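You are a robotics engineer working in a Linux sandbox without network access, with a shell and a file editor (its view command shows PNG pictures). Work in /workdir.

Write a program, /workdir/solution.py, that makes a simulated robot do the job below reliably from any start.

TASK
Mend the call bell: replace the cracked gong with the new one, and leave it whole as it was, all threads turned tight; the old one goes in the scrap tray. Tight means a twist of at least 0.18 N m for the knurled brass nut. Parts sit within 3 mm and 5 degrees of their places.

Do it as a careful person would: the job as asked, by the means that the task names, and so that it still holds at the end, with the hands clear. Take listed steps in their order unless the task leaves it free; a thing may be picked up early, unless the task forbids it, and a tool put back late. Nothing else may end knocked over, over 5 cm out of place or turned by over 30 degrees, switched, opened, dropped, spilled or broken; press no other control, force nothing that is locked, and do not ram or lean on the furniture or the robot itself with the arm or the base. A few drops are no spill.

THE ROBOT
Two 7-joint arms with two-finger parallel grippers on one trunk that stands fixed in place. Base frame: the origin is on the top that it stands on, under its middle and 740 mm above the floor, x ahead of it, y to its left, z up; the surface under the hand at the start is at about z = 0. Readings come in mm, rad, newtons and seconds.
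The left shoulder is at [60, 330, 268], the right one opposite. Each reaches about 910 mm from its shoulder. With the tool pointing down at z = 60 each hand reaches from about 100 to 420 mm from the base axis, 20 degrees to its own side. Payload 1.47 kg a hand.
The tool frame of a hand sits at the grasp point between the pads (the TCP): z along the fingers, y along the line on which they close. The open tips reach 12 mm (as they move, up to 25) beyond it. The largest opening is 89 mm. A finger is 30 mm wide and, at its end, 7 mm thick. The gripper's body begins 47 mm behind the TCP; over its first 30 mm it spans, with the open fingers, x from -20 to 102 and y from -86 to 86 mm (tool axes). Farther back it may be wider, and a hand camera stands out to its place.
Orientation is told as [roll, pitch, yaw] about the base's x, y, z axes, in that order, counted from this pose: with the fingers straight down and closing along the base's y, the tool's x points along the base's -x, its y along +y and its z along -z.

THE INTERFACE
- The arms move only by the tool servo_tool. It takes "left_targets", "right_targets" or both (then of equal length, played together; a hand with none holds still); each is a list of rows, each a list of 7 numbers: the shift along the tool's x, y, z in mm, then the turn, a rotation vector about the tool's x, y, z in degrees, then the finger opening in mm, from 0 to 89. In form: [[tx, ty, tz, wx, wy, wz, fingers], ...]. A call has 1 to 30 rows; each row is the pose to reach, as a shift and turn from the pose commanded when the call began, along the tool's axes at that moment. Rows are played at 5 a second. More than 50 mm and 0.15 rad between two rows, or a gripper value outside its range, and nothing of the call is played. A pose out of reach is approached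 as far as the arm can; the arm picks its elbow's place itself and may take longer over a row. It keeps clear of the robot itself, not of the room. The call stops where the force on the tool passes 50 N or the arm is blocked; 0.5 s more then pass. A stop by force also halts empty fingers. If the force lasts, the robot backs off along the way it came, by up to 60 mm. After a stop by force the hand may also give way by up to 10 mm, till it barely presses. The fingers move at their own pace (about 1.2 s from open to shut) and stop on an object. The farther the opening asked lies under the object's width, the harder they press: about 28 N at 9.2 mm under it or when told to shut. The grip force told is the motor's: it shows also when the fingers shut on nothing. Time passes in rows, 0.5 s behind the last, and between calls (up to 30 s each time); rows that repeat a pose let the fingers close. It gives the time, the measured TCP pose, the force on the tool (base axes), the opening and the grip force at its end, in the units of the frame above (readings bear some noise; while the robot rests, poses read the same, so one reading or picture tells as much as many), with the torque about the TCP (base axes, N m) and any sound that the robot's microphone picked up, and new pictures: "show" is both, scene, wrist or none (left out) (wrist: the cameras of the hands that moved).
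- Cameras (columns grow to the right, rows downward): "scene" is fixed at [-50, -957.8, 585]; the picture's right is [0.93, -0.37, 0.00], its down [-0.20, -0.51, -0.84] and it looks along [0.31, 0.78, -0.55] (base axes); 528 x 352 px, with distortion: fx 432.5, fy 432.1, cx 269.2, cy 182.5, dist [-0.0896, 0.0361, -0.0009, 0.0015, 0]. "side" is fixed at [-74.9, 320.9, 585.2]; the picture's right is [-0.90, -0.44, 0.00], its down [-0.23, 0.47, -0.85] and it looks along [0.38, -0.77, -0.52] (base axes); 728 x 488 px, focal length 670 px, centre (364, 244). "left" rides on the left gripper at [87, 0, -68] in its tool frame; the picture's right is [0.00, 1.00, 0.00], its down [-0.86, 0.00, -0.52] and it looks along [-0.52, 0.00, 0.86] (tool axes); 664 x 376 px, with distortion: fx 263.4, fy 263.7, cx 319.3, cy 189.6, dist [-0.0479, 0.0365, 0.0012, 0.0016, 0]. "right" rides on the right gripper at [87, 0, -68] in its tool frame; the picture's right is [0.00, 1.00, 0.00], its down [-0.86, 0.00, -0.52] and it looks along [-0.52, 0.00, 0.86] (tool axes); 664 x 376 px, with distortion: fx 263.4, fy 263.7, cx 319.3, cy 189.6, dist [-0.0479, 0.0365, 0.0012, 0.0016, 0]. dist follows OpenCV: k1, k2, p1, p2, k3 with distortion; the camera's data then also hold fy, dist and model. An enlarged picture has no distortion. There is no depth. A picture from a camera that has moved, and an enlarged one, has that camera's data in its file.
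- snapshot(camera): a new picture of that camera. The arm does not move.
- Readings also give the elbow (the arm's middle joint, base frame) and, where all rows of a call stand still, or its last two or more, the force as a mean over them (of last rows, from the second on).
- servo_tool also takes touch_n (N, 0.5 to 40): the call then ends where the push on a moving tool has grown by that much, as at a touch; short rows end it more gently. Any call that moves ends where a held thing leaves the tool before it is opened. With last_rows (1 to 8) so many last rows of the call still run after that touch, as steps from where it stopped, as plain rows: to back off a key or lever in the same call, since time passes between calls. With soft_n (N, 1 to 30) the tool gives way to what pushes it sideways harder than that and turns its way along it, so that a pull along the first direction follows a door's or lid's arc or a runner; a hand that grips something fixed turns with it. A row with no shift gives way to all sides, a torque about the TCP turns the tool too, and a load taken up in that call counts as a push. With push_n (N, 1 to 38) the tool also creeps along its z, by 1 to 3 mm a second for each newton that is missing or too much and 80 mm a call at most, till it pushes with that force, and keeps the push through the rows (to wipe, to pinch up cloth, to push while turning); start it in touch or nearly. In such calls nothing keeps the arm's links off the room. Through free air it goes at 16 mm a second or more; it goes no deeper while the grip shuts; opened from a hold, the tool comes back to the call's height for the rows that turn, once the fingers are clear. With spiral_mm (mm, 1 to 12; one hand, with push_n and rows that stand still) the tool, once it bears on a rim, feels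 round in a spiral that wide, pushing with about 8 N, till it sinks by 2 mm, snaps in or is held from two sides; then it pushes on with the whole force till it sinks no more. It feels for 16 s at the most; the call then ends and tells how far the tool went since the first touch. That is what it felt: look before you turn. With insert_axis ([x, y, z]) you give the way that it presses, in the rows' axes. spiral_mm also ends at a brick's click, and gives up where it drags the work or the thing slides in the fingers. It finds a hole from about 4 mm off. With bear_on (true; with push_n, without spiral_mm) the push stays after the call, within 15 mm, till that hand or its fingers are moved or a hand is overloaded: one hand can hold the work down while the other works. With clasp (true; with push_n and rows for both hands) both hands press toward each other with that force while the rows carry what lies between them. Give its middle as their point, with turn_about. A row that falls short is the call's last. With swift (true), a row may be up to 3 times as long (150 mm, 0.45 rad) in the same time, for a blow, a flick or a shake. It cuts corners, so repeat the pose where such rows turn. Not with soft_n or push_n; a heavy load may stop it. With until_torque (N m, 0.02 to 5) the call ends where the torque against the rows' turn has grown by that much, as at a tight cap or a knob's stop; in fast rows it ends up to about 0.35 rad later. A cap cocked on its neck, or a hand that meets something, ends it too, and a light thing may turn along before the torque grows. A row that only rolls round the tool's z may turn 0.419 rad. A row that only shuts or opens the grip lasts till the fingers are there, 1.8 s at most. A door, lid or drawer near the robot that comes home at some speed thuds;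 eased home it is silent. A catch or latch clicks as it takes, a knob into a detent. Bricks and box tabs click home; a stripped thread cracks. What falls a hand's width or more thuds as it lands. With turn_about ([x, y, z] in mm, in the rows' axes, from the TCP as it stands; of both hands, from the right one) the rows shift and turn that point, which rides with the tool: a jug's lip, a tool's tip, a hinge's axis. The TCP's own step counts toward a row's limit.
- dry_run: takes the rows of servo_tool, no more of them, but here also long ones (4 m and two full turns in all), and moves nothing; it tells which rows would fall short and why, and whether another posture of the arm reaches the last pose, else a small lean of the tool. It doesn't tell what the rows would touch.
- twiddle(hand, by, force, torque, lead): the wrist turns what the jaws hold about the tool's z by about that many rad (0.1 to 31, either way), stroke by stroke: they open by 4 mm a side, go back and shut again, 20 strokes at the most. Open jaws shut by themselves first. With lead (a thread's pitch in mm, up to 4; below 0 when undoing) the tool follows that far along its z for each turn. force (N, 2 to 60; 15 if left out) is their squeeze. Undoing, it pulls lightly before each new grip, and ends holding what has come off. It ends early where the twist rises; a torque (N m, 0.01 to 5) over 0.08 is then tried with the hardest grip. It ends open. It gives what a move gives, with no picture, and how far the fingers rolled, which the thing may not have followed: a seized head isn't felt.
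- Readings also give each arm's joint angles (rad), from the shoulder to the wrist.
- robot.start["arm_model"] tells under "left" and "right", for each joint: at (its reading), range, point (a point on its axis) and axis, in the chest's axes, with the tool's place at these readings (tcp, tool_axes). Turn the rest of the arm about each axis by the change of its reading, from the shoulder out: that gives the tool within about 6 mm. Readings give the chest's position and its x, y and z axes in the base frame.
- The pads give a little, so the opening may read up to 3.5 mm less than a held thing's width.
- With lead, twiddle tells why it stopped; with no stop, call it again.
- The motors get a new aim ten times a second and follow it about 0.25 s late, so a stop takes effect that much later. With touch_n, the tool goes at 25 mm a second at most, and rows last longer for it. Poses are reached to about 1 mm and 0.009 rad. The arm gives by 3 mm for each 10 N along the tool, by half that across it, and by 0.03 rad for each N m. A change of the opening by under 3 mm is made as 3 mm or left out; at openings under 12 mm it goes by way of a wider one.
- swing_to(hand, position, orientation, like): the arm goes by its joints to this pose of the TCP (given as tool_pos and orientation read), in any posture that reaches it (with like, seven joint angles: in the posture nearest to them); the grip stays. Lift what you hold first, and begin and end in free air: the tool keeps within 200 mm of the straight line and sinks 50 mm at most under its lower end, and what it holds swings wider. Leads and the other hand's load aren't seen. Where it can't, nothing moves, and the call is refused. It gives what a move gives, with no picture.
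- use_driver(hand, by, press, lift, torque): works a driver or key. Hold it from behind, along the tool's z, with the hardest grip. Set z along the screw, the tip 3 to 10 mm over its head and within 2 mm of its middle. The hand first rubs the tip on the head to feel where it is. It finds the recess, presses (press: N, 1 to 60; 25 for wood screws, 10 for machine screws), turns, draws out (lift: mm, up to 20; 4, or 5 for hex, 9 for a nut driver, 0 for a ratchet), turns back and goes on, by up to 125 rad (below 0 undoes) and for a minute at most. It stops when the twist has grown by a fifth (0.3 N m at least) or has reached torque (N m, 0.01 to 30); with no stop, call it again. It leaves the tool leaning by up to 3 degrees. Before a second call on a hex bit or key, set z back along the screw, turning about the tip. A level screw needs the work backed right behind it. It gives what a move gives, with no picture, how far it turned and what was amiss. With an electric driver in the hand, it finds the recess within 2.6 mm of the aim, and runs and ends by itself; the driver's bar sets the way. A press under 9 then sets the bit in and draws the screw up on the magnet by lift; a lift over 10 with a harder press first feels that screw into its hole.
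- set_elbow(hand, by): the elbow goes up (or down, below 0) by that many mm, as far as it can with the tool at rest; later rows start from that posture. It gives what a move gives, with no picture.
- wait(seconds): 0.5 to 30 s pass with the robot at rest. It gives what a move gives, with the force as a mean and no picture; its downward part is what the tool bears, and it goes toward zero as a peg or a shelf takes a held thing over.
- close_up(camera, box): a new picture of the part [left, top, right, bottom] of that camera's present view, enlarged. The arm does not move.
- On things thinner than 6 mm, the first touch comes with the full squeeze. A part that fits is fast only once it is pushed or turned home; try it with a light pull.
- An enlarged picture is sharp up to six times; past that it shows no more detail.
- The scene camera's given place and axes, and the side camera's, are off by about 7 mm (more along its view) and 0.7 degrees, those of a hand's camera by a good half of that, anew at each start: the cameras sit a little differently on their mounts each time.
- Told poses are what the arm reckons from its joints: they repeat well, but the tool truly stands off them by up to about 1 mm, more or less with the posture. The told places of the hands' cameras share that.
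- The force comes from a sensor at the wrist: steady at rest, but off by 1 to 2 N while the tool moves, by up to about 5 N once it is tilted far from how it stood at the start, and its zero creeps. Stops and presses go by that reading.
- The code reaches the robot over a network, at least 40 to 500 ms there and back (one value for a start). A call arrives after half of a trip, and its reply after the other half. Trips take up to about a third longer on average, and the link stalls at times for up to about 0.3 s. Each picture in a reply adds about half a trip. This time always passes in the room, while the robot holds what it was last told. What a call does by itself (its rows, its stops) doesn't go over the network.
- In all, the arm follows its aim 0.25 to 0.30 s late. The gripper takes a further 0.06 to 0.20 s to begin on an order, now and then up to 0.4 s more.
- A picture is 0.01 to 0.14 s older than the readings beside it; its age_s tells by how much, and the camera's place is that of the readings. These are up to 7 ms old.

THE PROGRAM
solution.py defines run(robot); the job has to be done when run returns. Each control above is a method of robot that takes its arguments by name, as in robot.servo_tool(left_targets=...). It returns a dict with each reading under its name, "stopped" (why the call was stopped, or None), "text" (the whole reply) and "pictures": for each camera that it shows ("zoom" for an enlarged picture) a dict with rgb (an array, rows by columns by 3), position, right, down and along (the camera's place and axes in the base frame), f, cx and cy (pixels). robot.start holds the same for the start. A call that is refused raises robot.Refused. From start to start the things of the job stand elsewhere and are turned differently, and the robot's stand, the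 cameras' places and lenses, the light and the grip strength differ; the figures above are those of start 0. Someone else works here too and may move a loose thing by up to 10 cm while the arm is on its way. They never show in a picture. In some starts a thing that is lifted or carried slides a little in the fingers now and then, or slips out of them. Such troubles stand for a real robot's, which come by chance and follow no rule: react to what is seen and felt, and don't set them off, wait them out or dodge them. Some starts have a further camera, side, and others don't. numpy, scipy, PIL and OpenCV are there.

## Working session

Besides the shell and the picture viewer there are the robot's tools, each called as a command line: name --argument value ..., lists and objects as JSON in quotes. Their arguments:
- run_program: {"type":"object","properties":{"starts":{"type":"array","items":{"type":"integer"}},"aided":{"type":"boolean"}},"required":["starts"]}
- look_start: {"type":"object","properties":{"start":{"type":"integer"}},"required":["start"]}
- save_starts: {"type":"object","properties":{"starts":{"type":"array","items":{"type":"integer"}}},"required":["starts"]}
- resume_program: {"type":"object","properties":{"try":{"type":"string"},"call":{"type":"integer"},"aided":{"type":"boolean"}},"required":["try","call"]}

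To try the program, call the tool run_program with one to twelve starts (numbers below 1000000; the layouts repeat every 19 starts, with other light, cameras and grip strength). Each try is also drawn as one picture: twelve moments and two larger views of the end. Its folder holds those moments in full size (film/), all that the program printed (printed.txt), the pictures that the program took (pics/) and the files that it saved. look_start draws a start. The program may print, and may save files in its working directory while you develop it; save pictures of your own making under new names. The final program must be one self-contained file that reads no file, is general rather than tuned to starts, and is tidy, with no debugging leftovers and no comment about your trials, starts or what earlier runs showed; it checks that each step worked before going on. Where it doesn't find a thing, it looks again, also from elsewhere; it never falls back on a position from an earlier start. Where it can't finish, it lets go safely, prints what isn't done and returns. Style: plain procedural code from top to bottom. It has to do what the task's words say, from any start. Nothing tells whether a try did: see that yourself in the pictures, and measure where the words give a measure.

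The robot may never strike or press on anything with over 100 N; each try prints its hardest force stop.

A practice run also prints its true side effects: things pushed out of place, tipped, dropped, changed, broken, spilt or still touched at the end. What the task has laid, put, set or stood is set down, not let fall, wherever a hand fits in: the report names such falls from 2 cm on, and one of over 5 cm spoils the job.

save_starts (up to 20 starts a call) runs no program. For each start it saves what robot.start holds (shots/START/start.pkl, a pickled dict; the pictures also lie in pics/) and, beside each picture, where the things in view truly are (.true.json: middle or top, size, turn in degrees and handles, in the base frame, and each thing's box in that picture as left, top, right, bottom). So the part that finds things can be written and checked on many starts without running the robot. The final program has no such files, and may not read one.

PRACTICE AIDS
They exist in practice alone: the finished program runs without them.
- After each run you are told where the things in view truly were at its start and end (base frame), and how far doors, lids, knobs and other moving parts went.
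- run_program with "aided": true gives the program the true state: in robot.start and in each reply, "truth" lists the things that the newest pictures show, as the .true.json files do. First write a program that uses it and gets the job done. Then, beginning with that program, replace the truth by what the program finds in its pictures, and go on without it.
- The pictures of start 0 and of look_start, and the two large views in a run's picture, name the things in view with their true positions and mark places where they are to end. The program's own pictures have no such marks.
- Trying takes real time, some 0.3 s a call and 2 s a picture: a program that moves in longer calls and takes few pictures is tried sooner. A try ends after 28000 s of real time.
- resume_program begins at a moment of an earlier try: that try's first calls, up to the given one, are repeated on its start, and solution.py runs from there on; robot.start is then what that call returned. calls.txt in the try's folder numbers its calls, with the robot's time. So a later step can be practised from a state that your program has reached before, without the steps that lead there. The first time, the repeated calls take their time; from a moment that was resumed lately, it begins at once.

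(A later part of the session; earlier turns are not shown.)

run_program --starts '[411,412,413,414,415,416,417,418,419,420,421,422]'

```text
start 411: the program ran to its end; ended at 904 s after 387 calls; force stops 0; side effects: none; picture: runs/066_start411/film.png
truly, at the start (base frame, mm): gong middle [388.0, -194.0, 13.0], turned -47.0 degrees; red collar middle [320.0, -380.0, 51.0], turned -90.0 degrees; knurled brass nut middle [320.0, -380.0, 61.0], turned -90.0 degrees; cream plunger cap middle [320.0, -380.0, 77.0], turned -90.0 degrees; cracked gong middle [320.0, -380.0, 34.0], turned -90.0 degrees; scrap top [273.0, -526.0, 4.0], turned -107.0 degrees; black bell base middle [320.0, -380.0, 40.0], turned -90.0 degrees; call bell leaflet middle [608.0, -372.0, 133.0], turned -91.0 degrees; scrap tray middle [273.0, -526.0, 15.0], turned -107.0 degrees; brown cover frame middle [350.0, -5.0, 5.0], turned -3.0 degrees; green fuse carrier middle [440.0, 150.0, 11.0], turned -91.0 degrees; red lens middle [360.0, 125.0, 6.0], turned -90.0 degrees; brown fan knob middle [245.0, 125.0, 7.0], turned -92.0 degrees
truly, at the end (base frame, mm): gong middle [320.0, -383.0, 34.0], turned -54.0 degrees; red collar middle [319.0, -383.0, 51.0], turned -88.0 degrees; knurled brass nut middle [320.0, -383.0, 61.0], turned 0.0 degrees; cream plunger cap middle [320.0, -383.0, 77.0], turned -105.0 degrees; cracked gong middle [274.0, -527.0, 17.0], turned -52.0 degrees; scrap top [273.0, -526.0, 4.0], turned -107.0 degrees; black bell base middle [320.0, -383.0, 40.0], turned -91.0 degrees; brown fan knob middle [245.0, 125.0, 7.0], turned -92.0 degrees; red lens middle [360.0, 125.0, 6.0], turned -90.0 degrees; scrap tray middle [273.0, -526.0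, 15.0], turned -107.0 degrees; green fuse carrier middle [440.0, 150.0, 11.0], turned -91.0 degrees; brown cover frame middle [350.0, -5.0, 5.0], turned -3.0 degrees; call bell leaflet middle [608.0, -372.0, 133.0], turned -91.0 degrees
The nut is tightened with 0.29 N m.
The bell is mended and the cracked gong is in the scrap tray.

start 412: the program ran to its end; ended at 1040 s after 457 calls; force stops 0; side effects: none; picture: runs/066_start412/film.png
truly, at the start (base frame, mm): gong middle [247.0, -246.0, 13.0], turned 15.0 degrees; red collar middle [270.0, -380.0, 51.0], turned -90.0 degrees; knurled brass nut middle [270.0, -380.0, 61.0], turned -90.0 degrees; cream plunger cap middle [270.0, -380.0, 77.0], turned -90.0 degrees; cracked gong middle [270.0, -380.0, 34.0], turned -90.0 degrees; scrap top [253.0, -584.0, 4.0], turned -89.0 degrees; brown cover frame middle [300.0, -5.0, 5.0], turned -3.0 degrees; green fuse carrier middle [390.0, 150.0, 11.0], turned -91.0 degrees; scrap tray middle [253.0, -584.0, 15.0], turned -89.0 degrees; black bell base middle [270.0, -380.0, 40.0], turned -90.0 degrees; switch board leaflet middle [569.0, 350.0, 133.0], turned -90.0 degrees
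truly, at the end (base frame, mm): gong middle [267.0, -384.0, 34.0], turned 2.0 degrees; red collar middle [266.0, -384.0, 51.0], turned -30.0 degrees; knurled brass nut middle [266.0, -384.0, 61.0], turned -136.0 degrees; cream plunger cap middle [266.0, -384.0, 77.0], turned -76.0 degrees; cracked gong middle [253.0, -586.0, 17.0], turned -112.0 degrees; scrap top [253.0, -584.0, 4.0], turned -89.0 degrees; black bell base middle [266.0, -384.0, 40.0], turned -96.0 degrees; brown fan knob middle [195.0, 125.0, 7.0], turned -92.0 degrees; red lens middle [310.0, 125.0, 6.0], turned -90.0 degrees; green fuse carrier middle [390.0, 150.0, 11.0], turned -91.0 degrees; call bell leaflet middle [541.0, -492.0, 133.0], turned -83.0 degrees; brown cover frame middle [300.0, -5.0, 5.0], turned -3.0 degrees; scrap tray middle [253.0, -584.0, 15.0], turned -89.0 degrees
The nut is tightened with 0.28 N m.
The bell is mended and the cracked gong is in the scrap tray.

start 413: the program ran to its end; ended at 961 s after 402 calls; force stops 0; side effects: none; picture: runs/066_start413/film.png
truly, at the start (base frame, mm): gong middle [250.0, 252.0, 13.0], turned 164.0 degrees; red collar middle [220.0, 120.0, 51.0], turned -90.0 degrees; knurled brass nut middle [220.0, 120.0, 61.0], turned -90.0 degrees; cream plunger cap middle [220.0, 120.0, 77.0], turned -90.0 degrees; cracked gong middle [220.0, 120.0, 34.0], turned -90.0 degrees; call bell leaflet middle [487.0, 112.0, 133.0], turned -86.0 degrees; brown cover frame middle [250.0, 495.0, 5.0], turned -3.0 degrees; green fuse carrier middle [340.0, 650.0, 11.0], turned -91.0 degrees; red lens middle [260.0, 625.0, 6.0], turned -90.0 degrees; black bell base middle [220.0, 120.0, 40.0], turned -90.0 degrees
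truly, at the end (base frame, mm): gong middle [222.0, 123.0, 34.0], turned 156.0 degrees; red collar middle [222.0, 123.0, 51.0], turned -124.0 degrees; knurled brass nut middle [222.0, 123.0, 61.0], turned -52.0 degrees; cream plunger cap middle [222.0, 123.0, 77.0], turned -99.0 degrees; cracked gong middle [161.0, -45.0, 17.0], turned -126.0 degrees; scrap top [162.0, -45.0, 4.0], turned -121.0 degrees; black bell base middle [222.0, 123.0, 40.0], turned -91.0 degrees; call bell leaflet middle [487.0, 112.0, 133.0], turned -86.0 degrees; scrap tray middle [162.0, -45.0, 15.0], turned -121.0 degrees
The nut is tightened with 0.33 N m.
The bell is mended and the cracked gong is in the scrap tray.

start 414: the program ran to its end; ended at 996 s after 451 calls; force stops 0; side effects: none; picture: runs/066_start414/film.png
truly, at the start (base frame, mm): gong middle [343.0, -238.0, 13.0], turned 98.0 degrees; red collar middle [270.0, -380.0, 51.0], turned -90.0 degrees; knurled brass nut middle [270.0, -380.0, 61.0], turned -90.0 degrees; cream plunger cap middle [270.0, -380.0, 77.0], turned -90.0 degrees; cracked gong middle [270.0, -380.0, 34.0], turned -90.0 degrees; scrap top [306.0, -521.0, 4.0], turned -96.0 degrees; brown cover frame middle [300.0, -5.0, 5.0], turned -3.0 degrees; red lens middle [310.0, 125.0, 6.0], turned -90.0 degrees; green fuse carrier middle [390.0, 150.0, 11.0], turned -91.0 degrees; call bell leaflet middle [538.0, -386.0, 133.0], turned -94.0 degrees
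truly, at the end (base frame, mm): gong middle [268.0, -382.0, 34.0], turned 97.0 degrees; red collar middle [269.0, -383.0, 51.0], turned -145.0 degrees; knurled brass nut middle [269.0, -382.0, 61.0], turned 30.0 degrees; cream plunger cap middle [269.0, -382.0, 77.0], turned -76.0 degrees; cracked gong middle [307.0, -522.0, 17.0], turned -48.0 degrees; scrap top [306.0, -521.0, 4.0], turned -96.0 degrees; black bell base middle [269.0, -382.0, 40.0], turned -82.0 degrees; brown fan knob middle [195.0, 125.0, 7.0], turned -92.0 degrees; red lens middle [310.0, 125.0, 6.0], turned -90.0 degrees; call bell leaflet middle [538.0, -386.0, 133.0], turned -94.0 degrees; scrap tray middle [306.0, -521.0, 15.0], turned -96.0 degrees; green fuse carrier middle [390.0, 150.0, 11.0], turned -91.0 degrees; brown cover frame middle [300.0, -5.0, 5.0], turned -3.0 degrees
Trouble: the collar has slid in the fingers.
The nut is tightened with 0.31 N m.
The bell is mended and the cracked gong is in the scrap tray.

start 415: the program ran to its end; ended at 1059 s after 384 calls; force stops 0; side effects: none; picture: runs/066_start415/film.png
truly, at the start (base frame, mm): gong middle [238.0, 0.0, 13.0], turned -145.0 degrees; red collar middle [270.0, -230.0, 51.0], turned -90.0 degrees; knurled brass nut middle [270.0, -230.0, 61.0], turned -90.0 degrees; cream plunger cap middle [270.0, -230.0, 77.0], turned -90.0 degrees; cracked gong middle [270.0, -230.0, 34.0], turned -90.0 degrees; scrap top [319.0, -404.0, 4.0], turned -97.0 degrees; call bell leaflet middle [538.0, -282.0, 133.0], turned -92.0 degrees; black bell base middle [270.0, -230.0, 40.0], turned -90.0 degrees; brown cover frame middle [300.0, 145.0, 5.0], turned -3.0 degrees; scrap tray middle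 [319.0, -404.0, 15.0], turned -97.0 degrees; red lens middle [310.0, 275.0, 6.0], turned -90.0 degrees
truly, at the end (base frame, mm): gong middle [269.0, -233.0, 34.0], turned -149.0 degrees; red collar middle [268.0, -234.0, 51.0], turned -90.0 degrees; knurled brass nut middle [268.0, -233.0, 61.0], turned 42.0 degrees; cream plunger cap middle [268.0, -233.0, 77.0], turned -79.0 degrees; cracked gong middle [319.0, -406.0, 17.0], turned -40.0 degrees; scrap top [319.0, -404.0, 4.0], turned -97.0 degrees; black bell base middle [268.0, -233.0, 40.0], turned -89.0 degrees; red lens middle [310.0, 275.0, 6.0], turned -90.0 degrees; brown fan knob middle [195.0, 275.0, 7.0], turned -92.0 degrees; brown cover frame middle [300.0, 145.0, 5.0], turned -3.0 degrees; green fuse carrier middle [390.0, 300.0, 11.0], turned -91.0 degrees; call bell leaflet middle [538.0, -282.0, 133.0], turned -92.0 degrees; scrap tray middle [319.0, -404.0, 15.0], turned -97.0 degrees
The nut is tightened with 0.33 N m.
The bell is mended and the cracked gong is in the scrap tray.

start 416: the program ran to its end; ended at 1439 s after 588 calls; force stops 0; side effects: none; picture: runs/066_start416/film.png
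truly, at the start (base frame, mm): gong middle [281.0, -172.0, 13.0], turned -79.0 degrees; red collar middle [320.0, -380.0, 51.0], turned -90.0 degrees; knurled brass nut middle [320.0, -380.0, 61.0], turned -90.0 degrees; cream plunger cap middle [320.0, -380.0, 77.0], turned -90.0 degrees; cracked gong middle [320.0, -380.0, 34.0], turned -90.0 degrees; scrap top [291.0, -537.0, 4.0], turned -96.0 degrees; scrap tray middle [291.0, -537.0, 15.0], turned -96.0 degrees; black bell base middle [320.0, -380.0, 40.0], turned -90.0 degrees; call bell leaflet middle [588.0, -369.0, 133.0], turned -85.0 degrees; brown cover frame middle [350.0, -5.0, 5.0], turned -3.0 degrees; green fuse carrier middle [440.0, 150.0, 11.0], turned -91.0 degrees; red lens middle [360.0, 125.0, 6.0], turned -90.0 degrees
truly, at the end (base frame, mm): gong middle [318.0, -381.0, 34.0], turned -86.0 degrees; red collar middle [318.0, -382.0, 51.0], turned -113.0 degrees; knurled brass nut middle [318.0, -382.0, 61.0], turned -39.0 degrees; cream plunger cap middle [318.0, -382.0, 77.0], turned -102.0 degrees; cracked gong middle [292.0, -537.0, 17.0], turned -138.0 degrees; scrap top [291.0, -537.0, 4.0], turned -96.0 degrees; black bell base middle [318.0, -382.0, 40.0], turned -91.0 degrees; brown fan knob middle [245.0, 125.0, 7.0], turned -92.0 degrees; red lens middle [360.0, 125.0, 6.0], turned -90.0 degrees; scrap tray middle [291.0, -537.0, 15.0], turned -96.0 degrees; green fuse carrier middle [440.0, 150.0, 11.0], turned -91.0 degrees; call bell leaflet middle [588.0, -369.0, 133.0], turned -85.0 degrees; brown cover frame middle [350.0, -5.0, 5.0], turned -3.0 degrees
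Trouble: the nut slipped out of the fingers.
Trouble: the nut slipped out of the fingers.
Trouble: the thread does not take the nut this way up.
Trouble: the nut slipped out of the fingers.
The nut is tightened with 0.34 N m.
The bell is mended and the cracked gong is in the scrap tray.

start 417: the program ran to its end; ended at 1022 s after 420 calls; force stops 0; side effects: none; picture: runs/066_start417/film.png
truly, at the start (base frame, mm): gong middle [217.0, -303.0, 13.0], turned -80.0 degrees; red collar middle [320.0, -280.0, 51.0], turned -90.0 degrees; knurled brass nut middle [320.0, -280.0, 61.0], turned -90.0 degrees; cream plunger cap middle [320.0, -280.0, 77.0], turned -90.0 degrees; cracked gong middle [320.0, -280.0, 34.0], turned -90.0 degrees; scrap top [324.0, -492.0, 4.0], turned -53.0 degrees; brown cover frame middle [350.0, 95.0, 5.0], turned -3.0 degrees; scrap tray middle [324.0, -492.0, 15.0], turned -53.0 degrees; call bell leaflet middle [566.0, -349.0, 133.0], turned -93.0 degrees; black bell base middle [320.0, -280.0, 40.0], turned -90.0 degrees; red lens middle [360.0, 225.0, 6.0], turned -90.0 degrees; green fuse carrier middle [440.0, 250.0, 11.0], turned -91.0 degrees
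truly, at the end (base frame, mm): gong middle [316.0, -285.0, 34.0], turned -64.0 degrees; red collar middle [316.0, -286.0, 51.0], turned -105.0 degrees; knurled brass nut middle [316.0, -285.0, 61.0], turned -124.0 degrees; cream plunger cap middle [316.0, -285.0, 77.0], turned -95.0 degrees; cracked gong middle [324.0, -493.0, 17.0], turned -100.0 degrees; scrap top [325.0, -492.0, 4.0], turned -53.0 degrees; black bell base middle [316.0, -285.0, 40.0], turned -91.0 degrees; brown fan knob middle [245.0, 225.0, 7.0], turned -92.0 degrees; brown cover frame middle [350.0, 95.0, 5.0], turned -3.0 degrees; red lens middle [360.0, 225.0, 6.0], turned -90.0 degrees; call bell leaflet middle [566.0, -349.0, 133.0], turned -93.0 degrees; scrap tray middle [325.0, -492.0, 15.0], turned -53.0 degrees; green fuse carrier middle [440.0, 250.0, 11.0], turned -91.0 degrees
The nut is tightened with 0.32 N m.
The bell is mended and the cracked gong is in the scrap tray.

start 418: the program ran to its end; ended at 988 s after 438 calls; force stops 0; side effects: none; picture: runs/066_start418/film.png
truly, at the start (base frame, mm): gong middle [199.0, -174.0, 13.0], turned -5.0 degrees; red collar middle [270.0, -280.0, 51.0], turned -90.0 degrees; knurled brass nut middle [270.0, -280.0, 61.0], turned -90.0 degrees; cream plunger cap middle [270.0, -280.0, 77.0], turned -90.0 degrees; cracked gong middle [270.0, -280.0, 34.0], turned -90.0 degrees; scrap top [303.0, -461.0, 4.0], turned -60.0 degrees; scrap tray middle [303.0, -461.0, 15.0], turned -60.0 degrees; brown cover frame middle [300.0, 95.0, 5.0], turned -3.0 degrees; call bell leaflet middle [512.0, -314.0, 133.0], turned -86.0 degrees; black bell base middle [270.0, -280.0, 40.0], turned -90.0 degrees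; red lens middle [310.0, 225.0, 6.0], turned -90.0 degrees; green fuse carrier middle [390.0, 250.0, 11.0], turned -91.0 degrees; brown fan knob middle [195.0, 225.0, 7.0], turned -92.0 degrees
truly, at the end (base frame, mm): gong middle [268.0, -281.0, 34.0], turned 2.0 degrees; red collar middle [268.0, -281.0, 51.0], turned -88.0 degrees; knurled brass nut middle [268.0, -281.0, 61.0], turned -108.0 degrees; cream plunger cap middle [268.0, -281.0, 77.0], turned -64.0 degrees; cracked gong middle [303.0, -462.0, 17.0], turned -82.0 degrees; scrap top [303.0, -461.0, 4.0], turned -60.0 degrees; black bell base middle [268.0, -281.0, 40.0], turned -87.0 degrees; call bell leaflet middle [512.0, -314.0, 133.0], turned -86.0 degrees; brown fan knob middle [195.0, 225.0, 7.0], turned -92.0 degrees; brown cover frame middle [300.0, 95.0, 5.0], turned -3.0 degrees; red lens middle [310.0, 225.0, 6.0], turned -90.0 degrees; scrap tray middle [303.0, -461.0, 15.0], turned -60.0 degrees; green fuse carrier middle [390.0, 250.0, 11.0], turned -91.0 degrees
The nut is tightened with 0.29 N m.
The bell is mended and the cracked gong is in the scrap tray.

start 419: the program ran to its end; ended at 929 s after 382 calls; force stops 0; side effects: none; picture: runs/066_start419/film.png
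truly, at the start (base frame, mm): gong middle [264.0, -218.0, 13.0], turned -156.0 degrees; red collar middle [270.0, -430.0, 51.0], turned -90.0 degrees; knurled brass nut middle [270.0, -430.0, 61.0], turned -90.0 degrees; cream plunger cap middle [270.0, -430.0, 77.0], turned -90.0 degrees; cracked gong middle [270.0, -430.0, 34.0], turned -90.0 degrees; scrap top [298.0, -643.0, 4.0], turned -105.0 degrees; brown cover frame middle [300.0, -55.0, 5.0], turned -3.0 degrees; green fuse carrier middle [390.0, 100.0, 11.0], turned -91.0 degrees; red lens middle [310.0, 75.0, 6.0], turned -90.0 degrees; brown fan knob middle [195.0, 75.0, 7.0], turned -92.0 degrees; scrap tray middle [298.0, -643.0, 15.0], turned -105.0 degrees; switch board leaflet middle [569.0, 300.0, 133.0], turned -90.0 degrees
truly, at the end (base frame, mm): gong middle [267.0, -433.0, 34.0], turned -162.0 degrees; red collar middle [267.0, -433.0, 51.0], turned -103.0 degrees; knurled brass nut middle [267.0, -433.0, 61.0], turned -9.0 degrees; cream plunger cap middle [267.0, -433.0, 77.0], turned -91.0 degrees; cracked gong middle [297.0, -643.0, 17.0], turned -35.0 degrees; scrap top [298.0, -643.0, 4.0], turned -105.0 degrees; black bell base middle [267.0, -433.0, 40.0], turned -84.0 degrees; brown fan knob middle [195.0, 75.0, 7.0], turned -92.0 degrees; red lens middle [310.0, 75.0, 6.0], turned -90.0 degrees; green fuse carrier middle [390.0, 100.0, 11.0], turned -91.0 degrees; call bell leaflet middle [559.0, -522.0, 133.0], turned -90.0 degrees; scrap tray middle [298.0, -643.0, 15.0], turned -105.0 degrees; brown cover frame middle [300.0, -55.0, 5.0], turned -3.0 degrees; switch board leaflet middle [569.0, 300.0, 133.0], turned -90.0 degrees
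The nut is tightened with 0.32 N m.
The bell is mended and the cracked gong is in the scrap tray.

start 420: the program ran to its end; ended at 1004 s after 424 calls; force stops 0; side effects: none; picture: runs/066_start420/film.png
truly, at the start (base frame, mm): gong middle [173.0, -156.0, 13.0], turned -145.0 degrees; red collar middle [320.0, -280.0, 51.0], turned -90.0 degrees; knurled brass nut middle [320.0, -280.0, 61.0], turned -90.0 degrees; cream plunger cap middle [320.0, -280.0, 77.0], turned -90.0 degrees; cracked gong middle [320.0, -280.0, 34.0], turned -90.0 degrees; scrap top [314.0, -439.0, 4.0], turned -91.0 degrees; brown cover frame middle [350.0, 95.0, 5.0], turned -3.0 degrees; scrap tray middle [314.0, -439.0, 15.0], turned -91.0 degrees; call bell leaflet middle [549.0, -290.0, 133.0], turned -92.0 degrees; green fuse carrier middle [440.0, 250.0, 11.0], turned -91.0 degrees; red lens middle [360.0, 225.0, 6.0], turned -90.0 degrees; black bell base middle [320.0, -280.0, 40.0], turned -90.0 degrees
truly, at the end (base frame, mm): gong middle [320.0, -284.0, 34.0], turned -154.0 degrees; red collar middle [321.0, -284.0, 51.0], turned -109.0 degrees; knurled brass nut middle [320.0, -284.0, 61.0], turned -125.0 degrees; cream plunger cap middle [320.0, -284.0, 77.0], turned -92.0 degrees; cracked gong middle [316.0, -440.0, 17.0], turned -139.0 degrees; scrap top [314.0, -439.0, 4.0], turned -91.0 degrees; black bell base middle [320.0, -284.0, 40.0], turned -95.0 degrees; brown fan knob middle [245.0, 225.0, 7.0], turned -92.0 degrees; red lens middle [360.0, 225.0, 6.0], turned -90.0 degrees; call bell leaflet middle [549.0, -290.0, 133.0], turned -92.0 degrees; brown cover frame middle [350.0, 95.0, 5.0], turned -3.0 degrees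; scrap tray middle [314.0, -439.0, 15.0], turned -91.0 degrees; green fuse carrier middle [440.0, 250.0, 11.0], turned -91.0 degrees
The nut is tightened with 0.32 N m.
The bell is mended and the cracked gong is in the scrap tray.

start 421: the program ran to its end; ended at 906 s after 394 calls; force stops 0; side effects: none; picture: runs/066_start421/film.png
truly, at the start (base frame, mm): gong middle [293.0, -249.0, 13.0], turned -54.0 degrees; red collar middle [320.0, -380.0, 51.0], turned -90.0 degrees; knurled brass nut middle [320.0, -380.0, 61.0], turned -90.0 degrees; cream plunger cap middle [320.0, -380.0, 77.0], turned -90.0 degrees; cracked gong middle [320.0, -380.0, 34.0], turned -90.0 degrees; scrap top [270.0, -589.0, 4.0], turned -112.0 degrees; brown cover frame middle [350.0, -5.0, 5.0], turned -3.0 degrees; call bell leaflet middle [591.0, -393.0, 133.0], turned -83.0 degrees; red lens middle [360.0, 125.0, 6.0], turned -90.0 degrees; scrap tray middle [270.0, -589.0, 15.0], turned -112.0 degrees; black bell base middle [320.0, -380.0, 40.0], turned -90.0 degrees; green fuse carrier middle [440.0, 150.0, 11.0], turned -91.0 degrees; brown fan knob middle [245.0, 125.0, 7.0], turned -92.0 degrees
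truly, at the end (base frame, mm): gong middle [318.0, -382.0, 34.0], turned -60.0 degrees; red collar middle [318.0, -383.0, 51.0], turned -107.0 degrees; knurled brass nut middle [318.0, -382.0, 61.0], turned -130.0 degrees; cream plunger cap middle [318.0, -382.0, 77.0], turned -94.0 degrees; cracked gong middle [271.0, -591.0, 17.0], turned -130.0 degrees; scrap top [270.0, -589.0, 4.0], turned -112.0 degrees; black bell base middle [318.0, -382.0, 40.0], turned -88.0 degrees; brown fan knob middle [245.0, 125.0, 7.0], turned -92.0 degrees; red lens middle [360.0, 125.0, 6.0], turned -90.0 degrees; call bell leaflet middle [591.0, -393.0, 133.0], turned -83.0 degrees; brown cover frame middle [350.0, -5.0, 5.0], turned -3.0 degrees; scrap tray middle [270.0, -589.0, 15.0], turned -112.0 degrees; green fuse carrier middle [440.0, 150.0, 11.0], turned -91.0 degrees
The nut is tightened with 0.30 N m.
The bell is mended and the cracked gong is in the scrap tray.

start 422: the program ran to its end; ended at 1066 s after 414 calls; force stops 0; side effects: none; picture: runs/066_start422/film.png
truly, at the start (base frame, mm): gong middle [340.0, -224.0, 13.0], turned -38.0 degrees; red collar middle [270.0, -330.0, 51.0], turned -90.0 degrees; knurled brass nut middle [270.0, -330.0, 61.0], turned -90.0 degrees; cream plunger cap middle [270.0, -330.0, 77.0], turned -90.0 degrees; cracked gong middle [270.0, -330.0, 34.0], turned -90.0 degrees; scrap top [285.0, -509.0, 4.0], turned -121.0 degrees; call bell leaflet middle [514.0, -418.0, 133.0], turned -91.0 degrees; brown cover frame middle [300.0, 45.0, 5.0], turned -3.0 degrees; scrap tray middle [285.0, -509.0, 15.0], turned -121.0 degrees; red lens middle [310.0, 175.0, 6.0], turned -90.0 degrees;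 green fuse carrier middle [390.0, 200.0, 11.0], turned -91.0 degrees; black bell base middle [270.0, -330.0, 40.0], turned -90.0 degrees
truly, at the end (base frame, mm): gong middle [269.0, -332.0, 34.0], turned -35.0 degrees; red collar middle [268.0, -333.0, 51.0], turned -88.0 degrees; knurled brass nut middle [268.0, -332.0, 61.0], turned -119.0 degrees; cream plunger cap middle [268.0, -332.0, 77.0], turned -72.0 degrees; cracked gong middle [285.0, -510.0, 17.0], turned -69.0 degrees; scrap top [286.0, -509.0, 4.0], turned -121.0 degrees; black bell base middle [268.0, -332.0, 40.0], turned -83.0 degrees; brown fan knob middle [195.0, 175.0, 7.0], turned -92.0 degrees; call bell leaflet middle [514.0, -418.0, 133.0], turned -91.0 degrees; red lens middle [310.0, 175.0, 6.0], turned -90.0 degrees; brown cover frame middle [300.0, 45.0, 5.0], turned -3.0 degrees; green fuse carrier middle [390.0, 200.0, 11.0], turned -91.0 degrees; scrap tray middle [286.0, -509.0, 15.0], turned -121.0 degrees
The nut is tightened with 0.29 N m.
The bell is mended and the cracked gong is in the scrap tray.
```

```bash
cd /workdir && cmp solution.py bak/final_066.py && echo same
```

```text
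same
```

View /workdir/runs/066_start416/film.png

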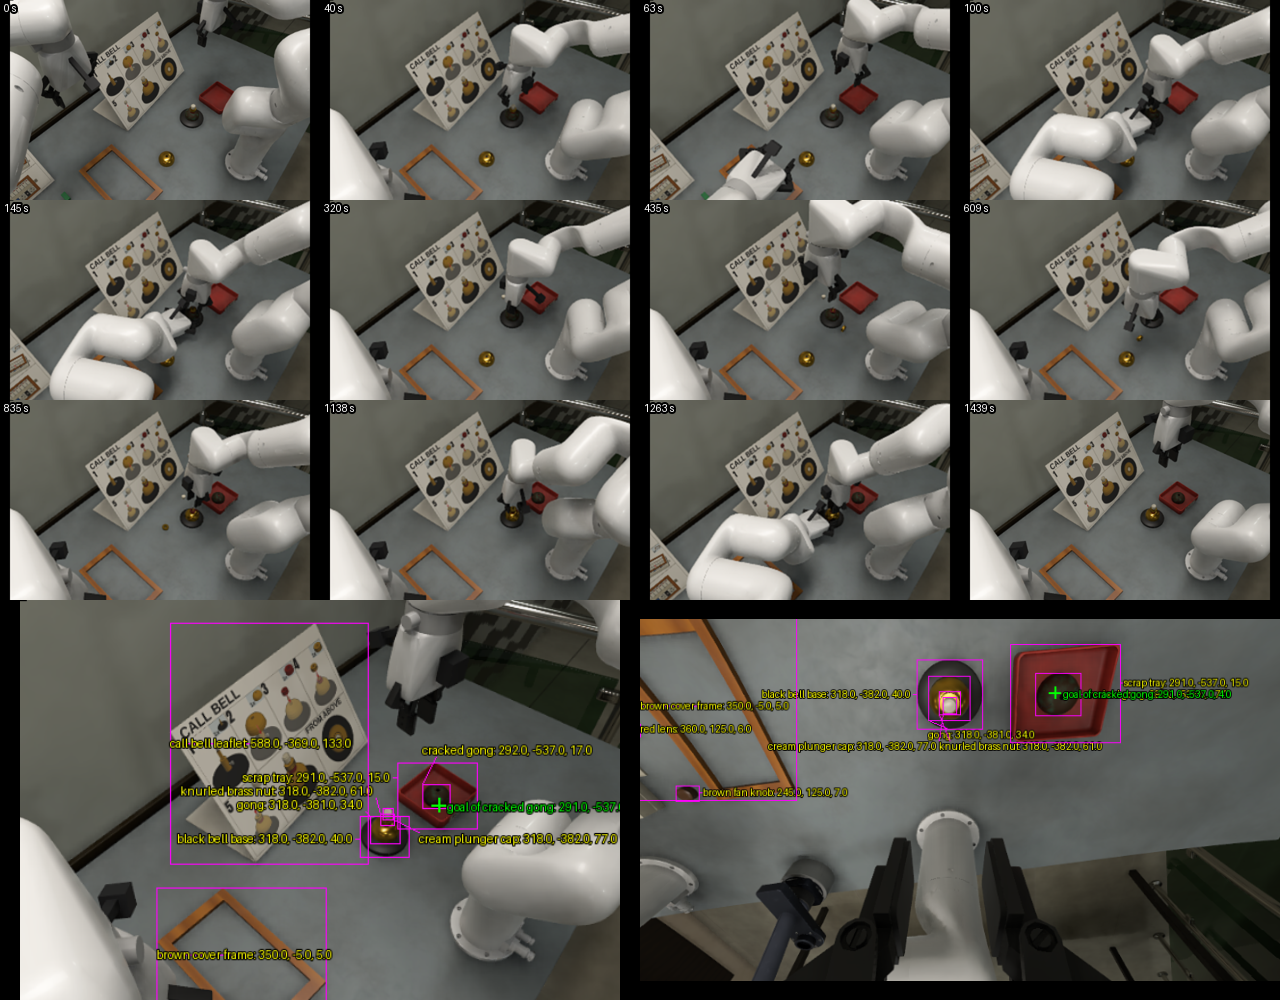

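run_program --starts '[423,424,425,426,427,428,429]'

```text
start 423: the program ran to its end; ended at 1042 s after 446 calls; force stops 0; side effects: none; picture: runs/067_start423/film.png
truly, at the start (base frame, mm): gong middle [291.0, -246.0, 13.0], turned -110.0 degrees; red collar middle [270.0, -380.0, 51.0], turned -90.0 degrees; knurled brass nut middle [270.0, -380.0, 61.0], turned -90.0 degrees; cream plunger cap middle [270.0, -380.0, 77.0], turned -90.0 degrees; cracked gong middle [270.0, -380.0, 34.0], turned -90.0 degrees; scrap top [255.0, -590.0, 4.0], turned -80.0 degrees; green fuse carrier middle [390.0, 150.0, 11.0], turned -91.0 degrees; brown cover frame middle [300.0, -5.0, 5.0], turned -3.0 degrees; red lens middle [310.0, 125.0, 6.0], turned -90.0 degrees; scrap tray middle [255.0, -590.0, 15.0], turned -80.0 degrees; switch board leaflet middle [569.0, 350.0, 133.0], turned -90.0 degrees; brown fan knob middle [195.0, 125.0, 7.0], turned -92.0 degrees
truly, at the end (base frame, mm): gong middle [266.0, -382.0, 34.0], turned -111.0 degrees; red collar middle [266.0, -383.0, 51.0], turned -91.0 degrees; knurled brass nut middle [266.0, -383.0, 61.0], turned 28.0 degrees; cream plunger cap middle [266.0, -383.0, 77.0], turned -63.0 degrees; cracked gong middle [256.0, -591.0, 17.0], turned -89.0 degrees; scrap top [255.0, -590.0, 4.0], turned -80.0 degrees; black bell base middle [266.0, -383.0, 40.0], turned -92.0 degrees; brown fan knob middle [195.0, 125.0, 7.0], turned -92.0 degrees; red lens middle [310.0, 125.0, 6.0], turned -90.0 degrees; call bell leaflet middle [529.0, -464.0, 133.0], turned -89.0 degrees; green fuse carrier middle [390.0, 150.0, 11.0], turned -91.0 degrees; scrap tray middle [255.0, -590.0, 15.0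], turned -80.0 degrees; brown cover frame middle [300.0, -5.0, 5.0], turned -3.0 degrees; switch board leaflet middle [569.0, 350.0, 133.0], turned -90.0 degrees
Trouble: the cracked gong slipped out of the fingers.
The nut is tightened with 0.29 N m.
The bell is mended and the cracked gong is in the scrap tray.

start 424: the program ran to its end; ended at 1038 s after 417 calls; force stops 0; side effects: none; picture: runs/067_start424/film.png
truly, at the start (base frame, mm): gong middle [248.0, -229.0, 13.0], turned 176.0 degrees; red collar middle [320.0, -330.0, 51.0], turned -90.0 degrees; knurled brass nut middle [320.0, -330.0, 61.0], turned -90.0 degrees; cream plunger cap middle [320.0, -330.0, 77.0], turned -90.0 degrees; cracked gong middle [320.0, -330.0, 34.0], turned -90.0 degrees; scrap top [263.0, -503.0, 4.0], turned -75.0 degrees; brown cover frame middle [350.0, 45.0, 5.0], turned -3.0 degrees; call bell leaflet middle [549.0, -452.0, 133.0], turned -90.0 degrees; black bell base middle [320.0, -330.0, 40.0], turned -90.0 degrees; red lens middle [360.0, 175.0, 6.0], turned -90.0 degrees; green fuse carrier middle [440.0, 200.0, 11.0], turned -91.0 degrees; scrap tray middle [263.0, -503.0, 15.0], turned -75.0 degrees; brown fan knob middle [245.0, 175.0, 7.0], turned -92.0 degrees
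truly, at the end (base frame, mm): gong middle [318.0, -333.0, 34.0], turned 156.0 degrees; red collar middle [318.0, -334.0, 51.0], turned -122.0 degrees; knurled brass nut middle [317.0, -334.0, 61.0], turned -131.0 degrees; cream plunger cap middle [317.0, -334.0, 77.0], turned -110.0 degrees; cracked gong middle [260.0, -504.0, 17.0], turned -101.0 degrees; scrap top [263.0, -503.0, 4.0], turned -75.0 degrees; black bell base middle [317.0, -334.0, 40.0], turned -104.0 degrees; brown fan knob middle [245.0, 175.0, 7.0], turned -92.0 degrees; red lens middle [360.0, 175.0, 6.0], turned -90.0 degrees; scrap tray middle [263.0, -503.0, 15.0], turned -75.0 degrees; call bell leaflet middle [549.0, -452.0, 133.0], turned -90.0 degrees; brown cover frame middle [350.0, 45.0, 5.0], turned -3.0 degrees; green fuse carrier middle [440.0, 200.0, 11.0], turned -91.0 degrees
The nut is tightened with 0.31 N m.
The bell is mended and the cracked gong is in the scrap tray.

start 425: the program ran to its end; ended at 925 s after 412 calls; force stops 0; side effects: none; picture: runs/067_start425/film.png
truly, at the start (base frame, mm): gong middle [352.0, -177.0, 13.0], turned -51.0 degrees; red collar middle [320.0, -330.0, 51.0], turned -90.0 degrees; knurled brass nut middle [320.0, -330.0, 61.0], turned -90.0 degrees; cream plunger cap middle [320.0, -330.0, 77.0], turned -90.0 degrees; cracked gong middle [320.0, -330.0, 34.0], turned -90.0 degrees; scrap top [288.0, -542.0, 4.0], turned -112.0 degrees; brown cover frame middle [350.0, 45.0, 5.0], turned -3.0 degrees; scrap tray middle [288.0, -542.0, 15.0], turned -112.0 degrees; red lens middle [360.0, 175.0, 6.0], turned -90.0 degrees; green fuse carrier middle [440.0, 200.0, 11.0], turned -91.0 degrees; call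 bell leaflet middle [586.0, -357.0, 133.0], turned -94.0 degrees; black bell base middle [320.0, -330.0, 40.0], turned -90.0 degrees
truly, at the end (base frame, mm): gong middle [319.0, -332.0, 34.0], turned -38.0 degrees; red collar middle [319.0, -332.0, 51.0], turned -107.0 degrees; knurled brass nut middle [319.0, -331.0, 61.0], turned -121.0 degrees; cream plunger cap middle [319.0, -331.0, 77.0], turned -107.0 degrees; cracked gong middle [288.0, -541.0, 17.0], turned -67.0 degrees; scrap top [288.0, -542.0, 4.0], turned -112.0 degrees; black bell base middle [319.0, -331.0, 40.0], turned -83.0 degrees; brown fan knob middle [245.0, 175.0, 7.0], turned -92.0 degrees; red lens middle [360.0, 175.0, 6.0], turned -90.0 degrees; brown cover frame middle [350.0, 45.0, 5.0], turned -3.0 degrees; call bell leaflet middle [586.0, -357.0, 133.0], turned -94.0 degrees; scrap tray middle [288.0, -542.0, 15.0], turned -112.0 degrees; green fuse carrier middle [440.0, 200.0, 11.0], turned -91.0 degrees
The nut is tightened with 0.32 N m.
The bell is mended and the cracked gong is in the scrap tray.

start 426: the program ran to its end; ended at 947 s after 408 calls; force stops 0; side effects: none; picture: runs/067_start426/film.png
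truly, at the start (base frame, mm): gong middle [195.0, 315.0, 13.0], turned -140.0 degrees; red collar middle [220.0, 120.0, 51.0], turned -90.0 degrees; knurled brass nut middle [220.0, 120.0, 61.0], turned -90.0 degrees; cream plunger cap middle [220.0, 120.0, 77.0], turned -90.0 degrees; cracked gong middle [220.0, 120.0, 34.0], turned -90.0 degrees; scrap top [159.0, -47.0, 4.0], turned -112.0 degrees; call bell leaflet middle [487.0, 173.0, 133.0], turned -88.0 degrees; brown cover frame middle [250.0, 495.0, 5.0], turned -3.0 degrees; black bell base middle [220.0, 120.0, 40.0], turned -90.0 degrees; green fuse carrier middle [340.0, 650.0, 11.0], turned -91.0 degrees; red lens middle [260.0, 625.0, 6.0], turned -90.0 degrees; scrap tray middle [159.0, -47.0, 15.0], turned -112.0 degrees
truly, at the end (base frame, mm): gong middle [218.0, 123.0, 34.0], turned -116.0 degrees; red collar middle [218.0, 124.0, 51.0], turned -124.0 degrees; knurled brass nut middle [218.0, 123.0, 61.0], turned -55.0 degrees; cream plunger cap middle [218.0, 123.0, 77.0], turned -97.0 degrees; cracked gong middle [156.0, -48.0, 17.0], turned -153.0 degrees; scrap top [159.0, -47.0, 4.0], turned -112.0 degrees; black bell base middle [218.0, 123.0, 40.0], turned -89.0 degrees; call bell leaflet middle [487.0, 173.0, 133.0], turned -88.0 degrees; scrap tray middle [159.0, -47.0, 15.0], turned -112.0 degrees
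The nut is tightened with 0.36 N m.
The bell is mended and the cracked gong is in the scrap tray.

start 427: the program ran to its end; ended at 904 s after 394 calls; force stops 0; side effects: none; picture: runs/067_start427/film.png
truly, at the start (base frame, mm): gong middle [191.0, -35.0, 13.0], turned 101.0 degrees; red collar middle [270.0, -230.0, 51.0], turned -90.0 degrees; knurled brass nut middle [270.0, -230.0, 61.0], turned -90.0 degrees; cream plunger cap middle [270.0, -230.0, 77.0], turned -90.0 degrees; cracked gong middle [270.0, -230.0, 34.0], turned -90.0 degrees; scrap top [277.0, -385.0, 4.0], turned -101.0 degrees; call bell leaflet middle [498.0, -294.0, 133.0], turned -88.0 degrees; scrap tray middle [277.0, -385.0, 15.0], turned -101.0 degrees; black bell base middle [270.0, -230.0, 40.0], turned -90.0 degrees; brown cover frame middle [300.0, 145.0, 5.0], turned -3.0 degrees
truly, at the end (base frame, mm): gong middle [269.0, -234.0, 34.0], turned 100.0 degrees; red collar middle [269.0, -235.0, 51.0], turned -80.0 degrees; knurled brass nut middle [269.0, -235.0, 61.0], turned 46.0 degrees; cream plunger cap middle [269.0, -235.0, 77.0], turned -76.0 degrees; cracked gong middle [277.0, -384.0, 17.0], turned -50.0 degrees; scrap top [277.0, -385.0, 4.0], turned -101.0 degrees; black bell base middle [269.0, -235.0, 40.0], turned -83.0 degrees; call bell leaflet middle [498.0, -294.0, 133.0], turned -88.0 degrees; brown cover frame middle [300.0, 145.0, 5.0], turned -3.0 degrees; brown fan knob middle [195.0, 275.0, 7.0], turned -92.0 degrees; red lens middle [310.0, 275.0, 6.0], turned -90.0 degrees; scrap tray middle [277.0, -385.0, 15.0], turned -101.0 degrees; green fuse carrier middle [390.0, 300.0, 11.0], turned -91.0 degrees
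The nut is tightened with 0.33 N m.
The bell is mended and the cracked gong is in the scrap tray.

start 428: the program ran to its end; ended at 930 s after 406 calls; force stops 0; side effects: none; picture: runs/067_start428/film.png
truly, at the start (base frame, mm): gong middle [418.0, 258.0, 13.0], turned 40.0 degrees; red collar middle [311.0, 141.0, 51.0], turned -135.0 degrees; knurled brass nut middle [311.0, 141.0, 61.0], turned -135.0 degrees; cream plunger cap middle [311.0, 141.0, 77.0], turned -135.0 degrees; cracked gong middle [311.0, 141.0, 34.0], turned -135.0 degrees; scrap top [170.0, 8.0, 4.0], turned -119.0 degrees; call bell leaflet middle [533.0, -20.0, 133.0], turned -135.0 degrees; black bell base middle [311.0, 141.0, 40.0], turned -135.0 degrees; scrap tray middle [170.0, 8.0, 15.0], turned -119.0 degrees; brown cover frame middle [598.0, 385.0, 5.0], turned -48.0 degrees
truly, at the end (base frame, mm): gong middle [311.0, 142.0, 34.0], turned 27.0 degrees; red collar middle [310.0, 143.0, 51.0], turned -164.0 degrees; knurled brass nut middle [311.0, 142.0, 61.0], turned -75.0 degrees; cream plunger cap middle [311.0, 142.0, 77.0], turned -124.0 degrees; cracked gong middle [170.0, 8.0, 17.0], turned 157.0 degrees; scrap top [170.0, 8.0, 4.0], turned -119.0 degrees; black bell base middle [311.0, 142.0, 40.0], turned -144.0 degrees; scrap tray middle [170.0, 8.0, 15.0], turned -119.0 degrees; call bell leaflet middle [533.0, -20.0, 133.0], turned -135.0 degrees
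The nut is tightened with 0.29 N m.
The bell is mended and the cracked gong is in the scrap tray.

start 429: the program ran to its end; ended at 928 s after 404 calls; force stops 0; side effects: none; picture: runs/067_start429/film.png
truly, at the start (base frame, mm): gong middle [434.0, -205.0, 13.0], turned -83.0 degrees; red collar middle [320.0, -280.0, 51.0], turned -90.0 degrees; knurled brass nut middle [320.0, -280.0, 61.0], turned -90.0 degrees; cream plunger cap middle [320.0, -280.0, 77.0], turned -90.0 degrees; cracked gong middle [320.0, -280.0, 34.0], turned -90.0 degrees; scrap top [321.0, -520.0, 4.0], turned -114.0 degrees; brown cover frame middle [350.0, 95.0, 5.0], turned -3.0 degrees; scrap tray middle [321.0, -520.0, 15.0], turned -114.0 degrees; black bell base middle [320.0, -280.0, 40.0], turned -90.0 degrees; red lens middle [360.0, 225.0, 6.0], turned -90.0 degrees; call bell leaflet middle [599.0, -349.0, 133.0], turned -89.0 degrees; green fuse carrier middle [440.0, 250.0, 11.0], turned -91.0 degrees
truly, at the end (base frame, mm): gong middle [318.0, -284.0, 34.0], turned -92.0 degrees; red collar middle [317.0, -284.0, 51.0], turned -110.0 degrees; knurled brass nut middle [317.0, -284.0, 61.0], turned 165.0 degrees; cream plunger cap middle [317.0, -284.0, 77.0], turned -95.0 degrees; cracked gong middle [322.0, -523.0, 17.0], turned -61.0 degrees; scrap top [321.0, -520.0, 4.0], turned -114.0 degrees; black bell base middle [317.0, -284.0, 40.0], turned -93.0 degrees; brown fan knob middle [245.0, 225.0, 7.0], turned -92.0 degrees; brown cover frame middle [350.0, 95.0, 5.0], turned -3.0 degrees; red lens middle [360.0, 225.0, 6.0], turned -90.0 degrees; call bell leaflet middle [599.0, -349.0, 133.0], turned -89.0 degrees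; scrap tray middle [321.0, -520.0, 15.0], turned -114.0 degrees; green fuse carrier middle [440.0, 250.0, 11.0], turned -91.0 degrees
The nut is tightened with 0.30 N m.
The bell is mended and the cracked gong is in the scrap tray.
```

```bash
cd /workdir; cmp solution.py runs/067_start429/solution.py && cmp solution.py runs/066_start411/solution.py && echo "same as tested"; grep -n "#" solution.py | grep -v -- "-----"
```

```text
same as tested
20:# Outlines of the round parts, as (radius, height over the foot).
35:# seat: height of the foot in the whole bell; width: what the fingers read when they hold it.
933:    # The wrist is turned over by its joints, high up: a straight move would swing the elbow out.
1103:    if "nut" in job["post"]:  # What is parked later is back on the post before the holder returns.
```

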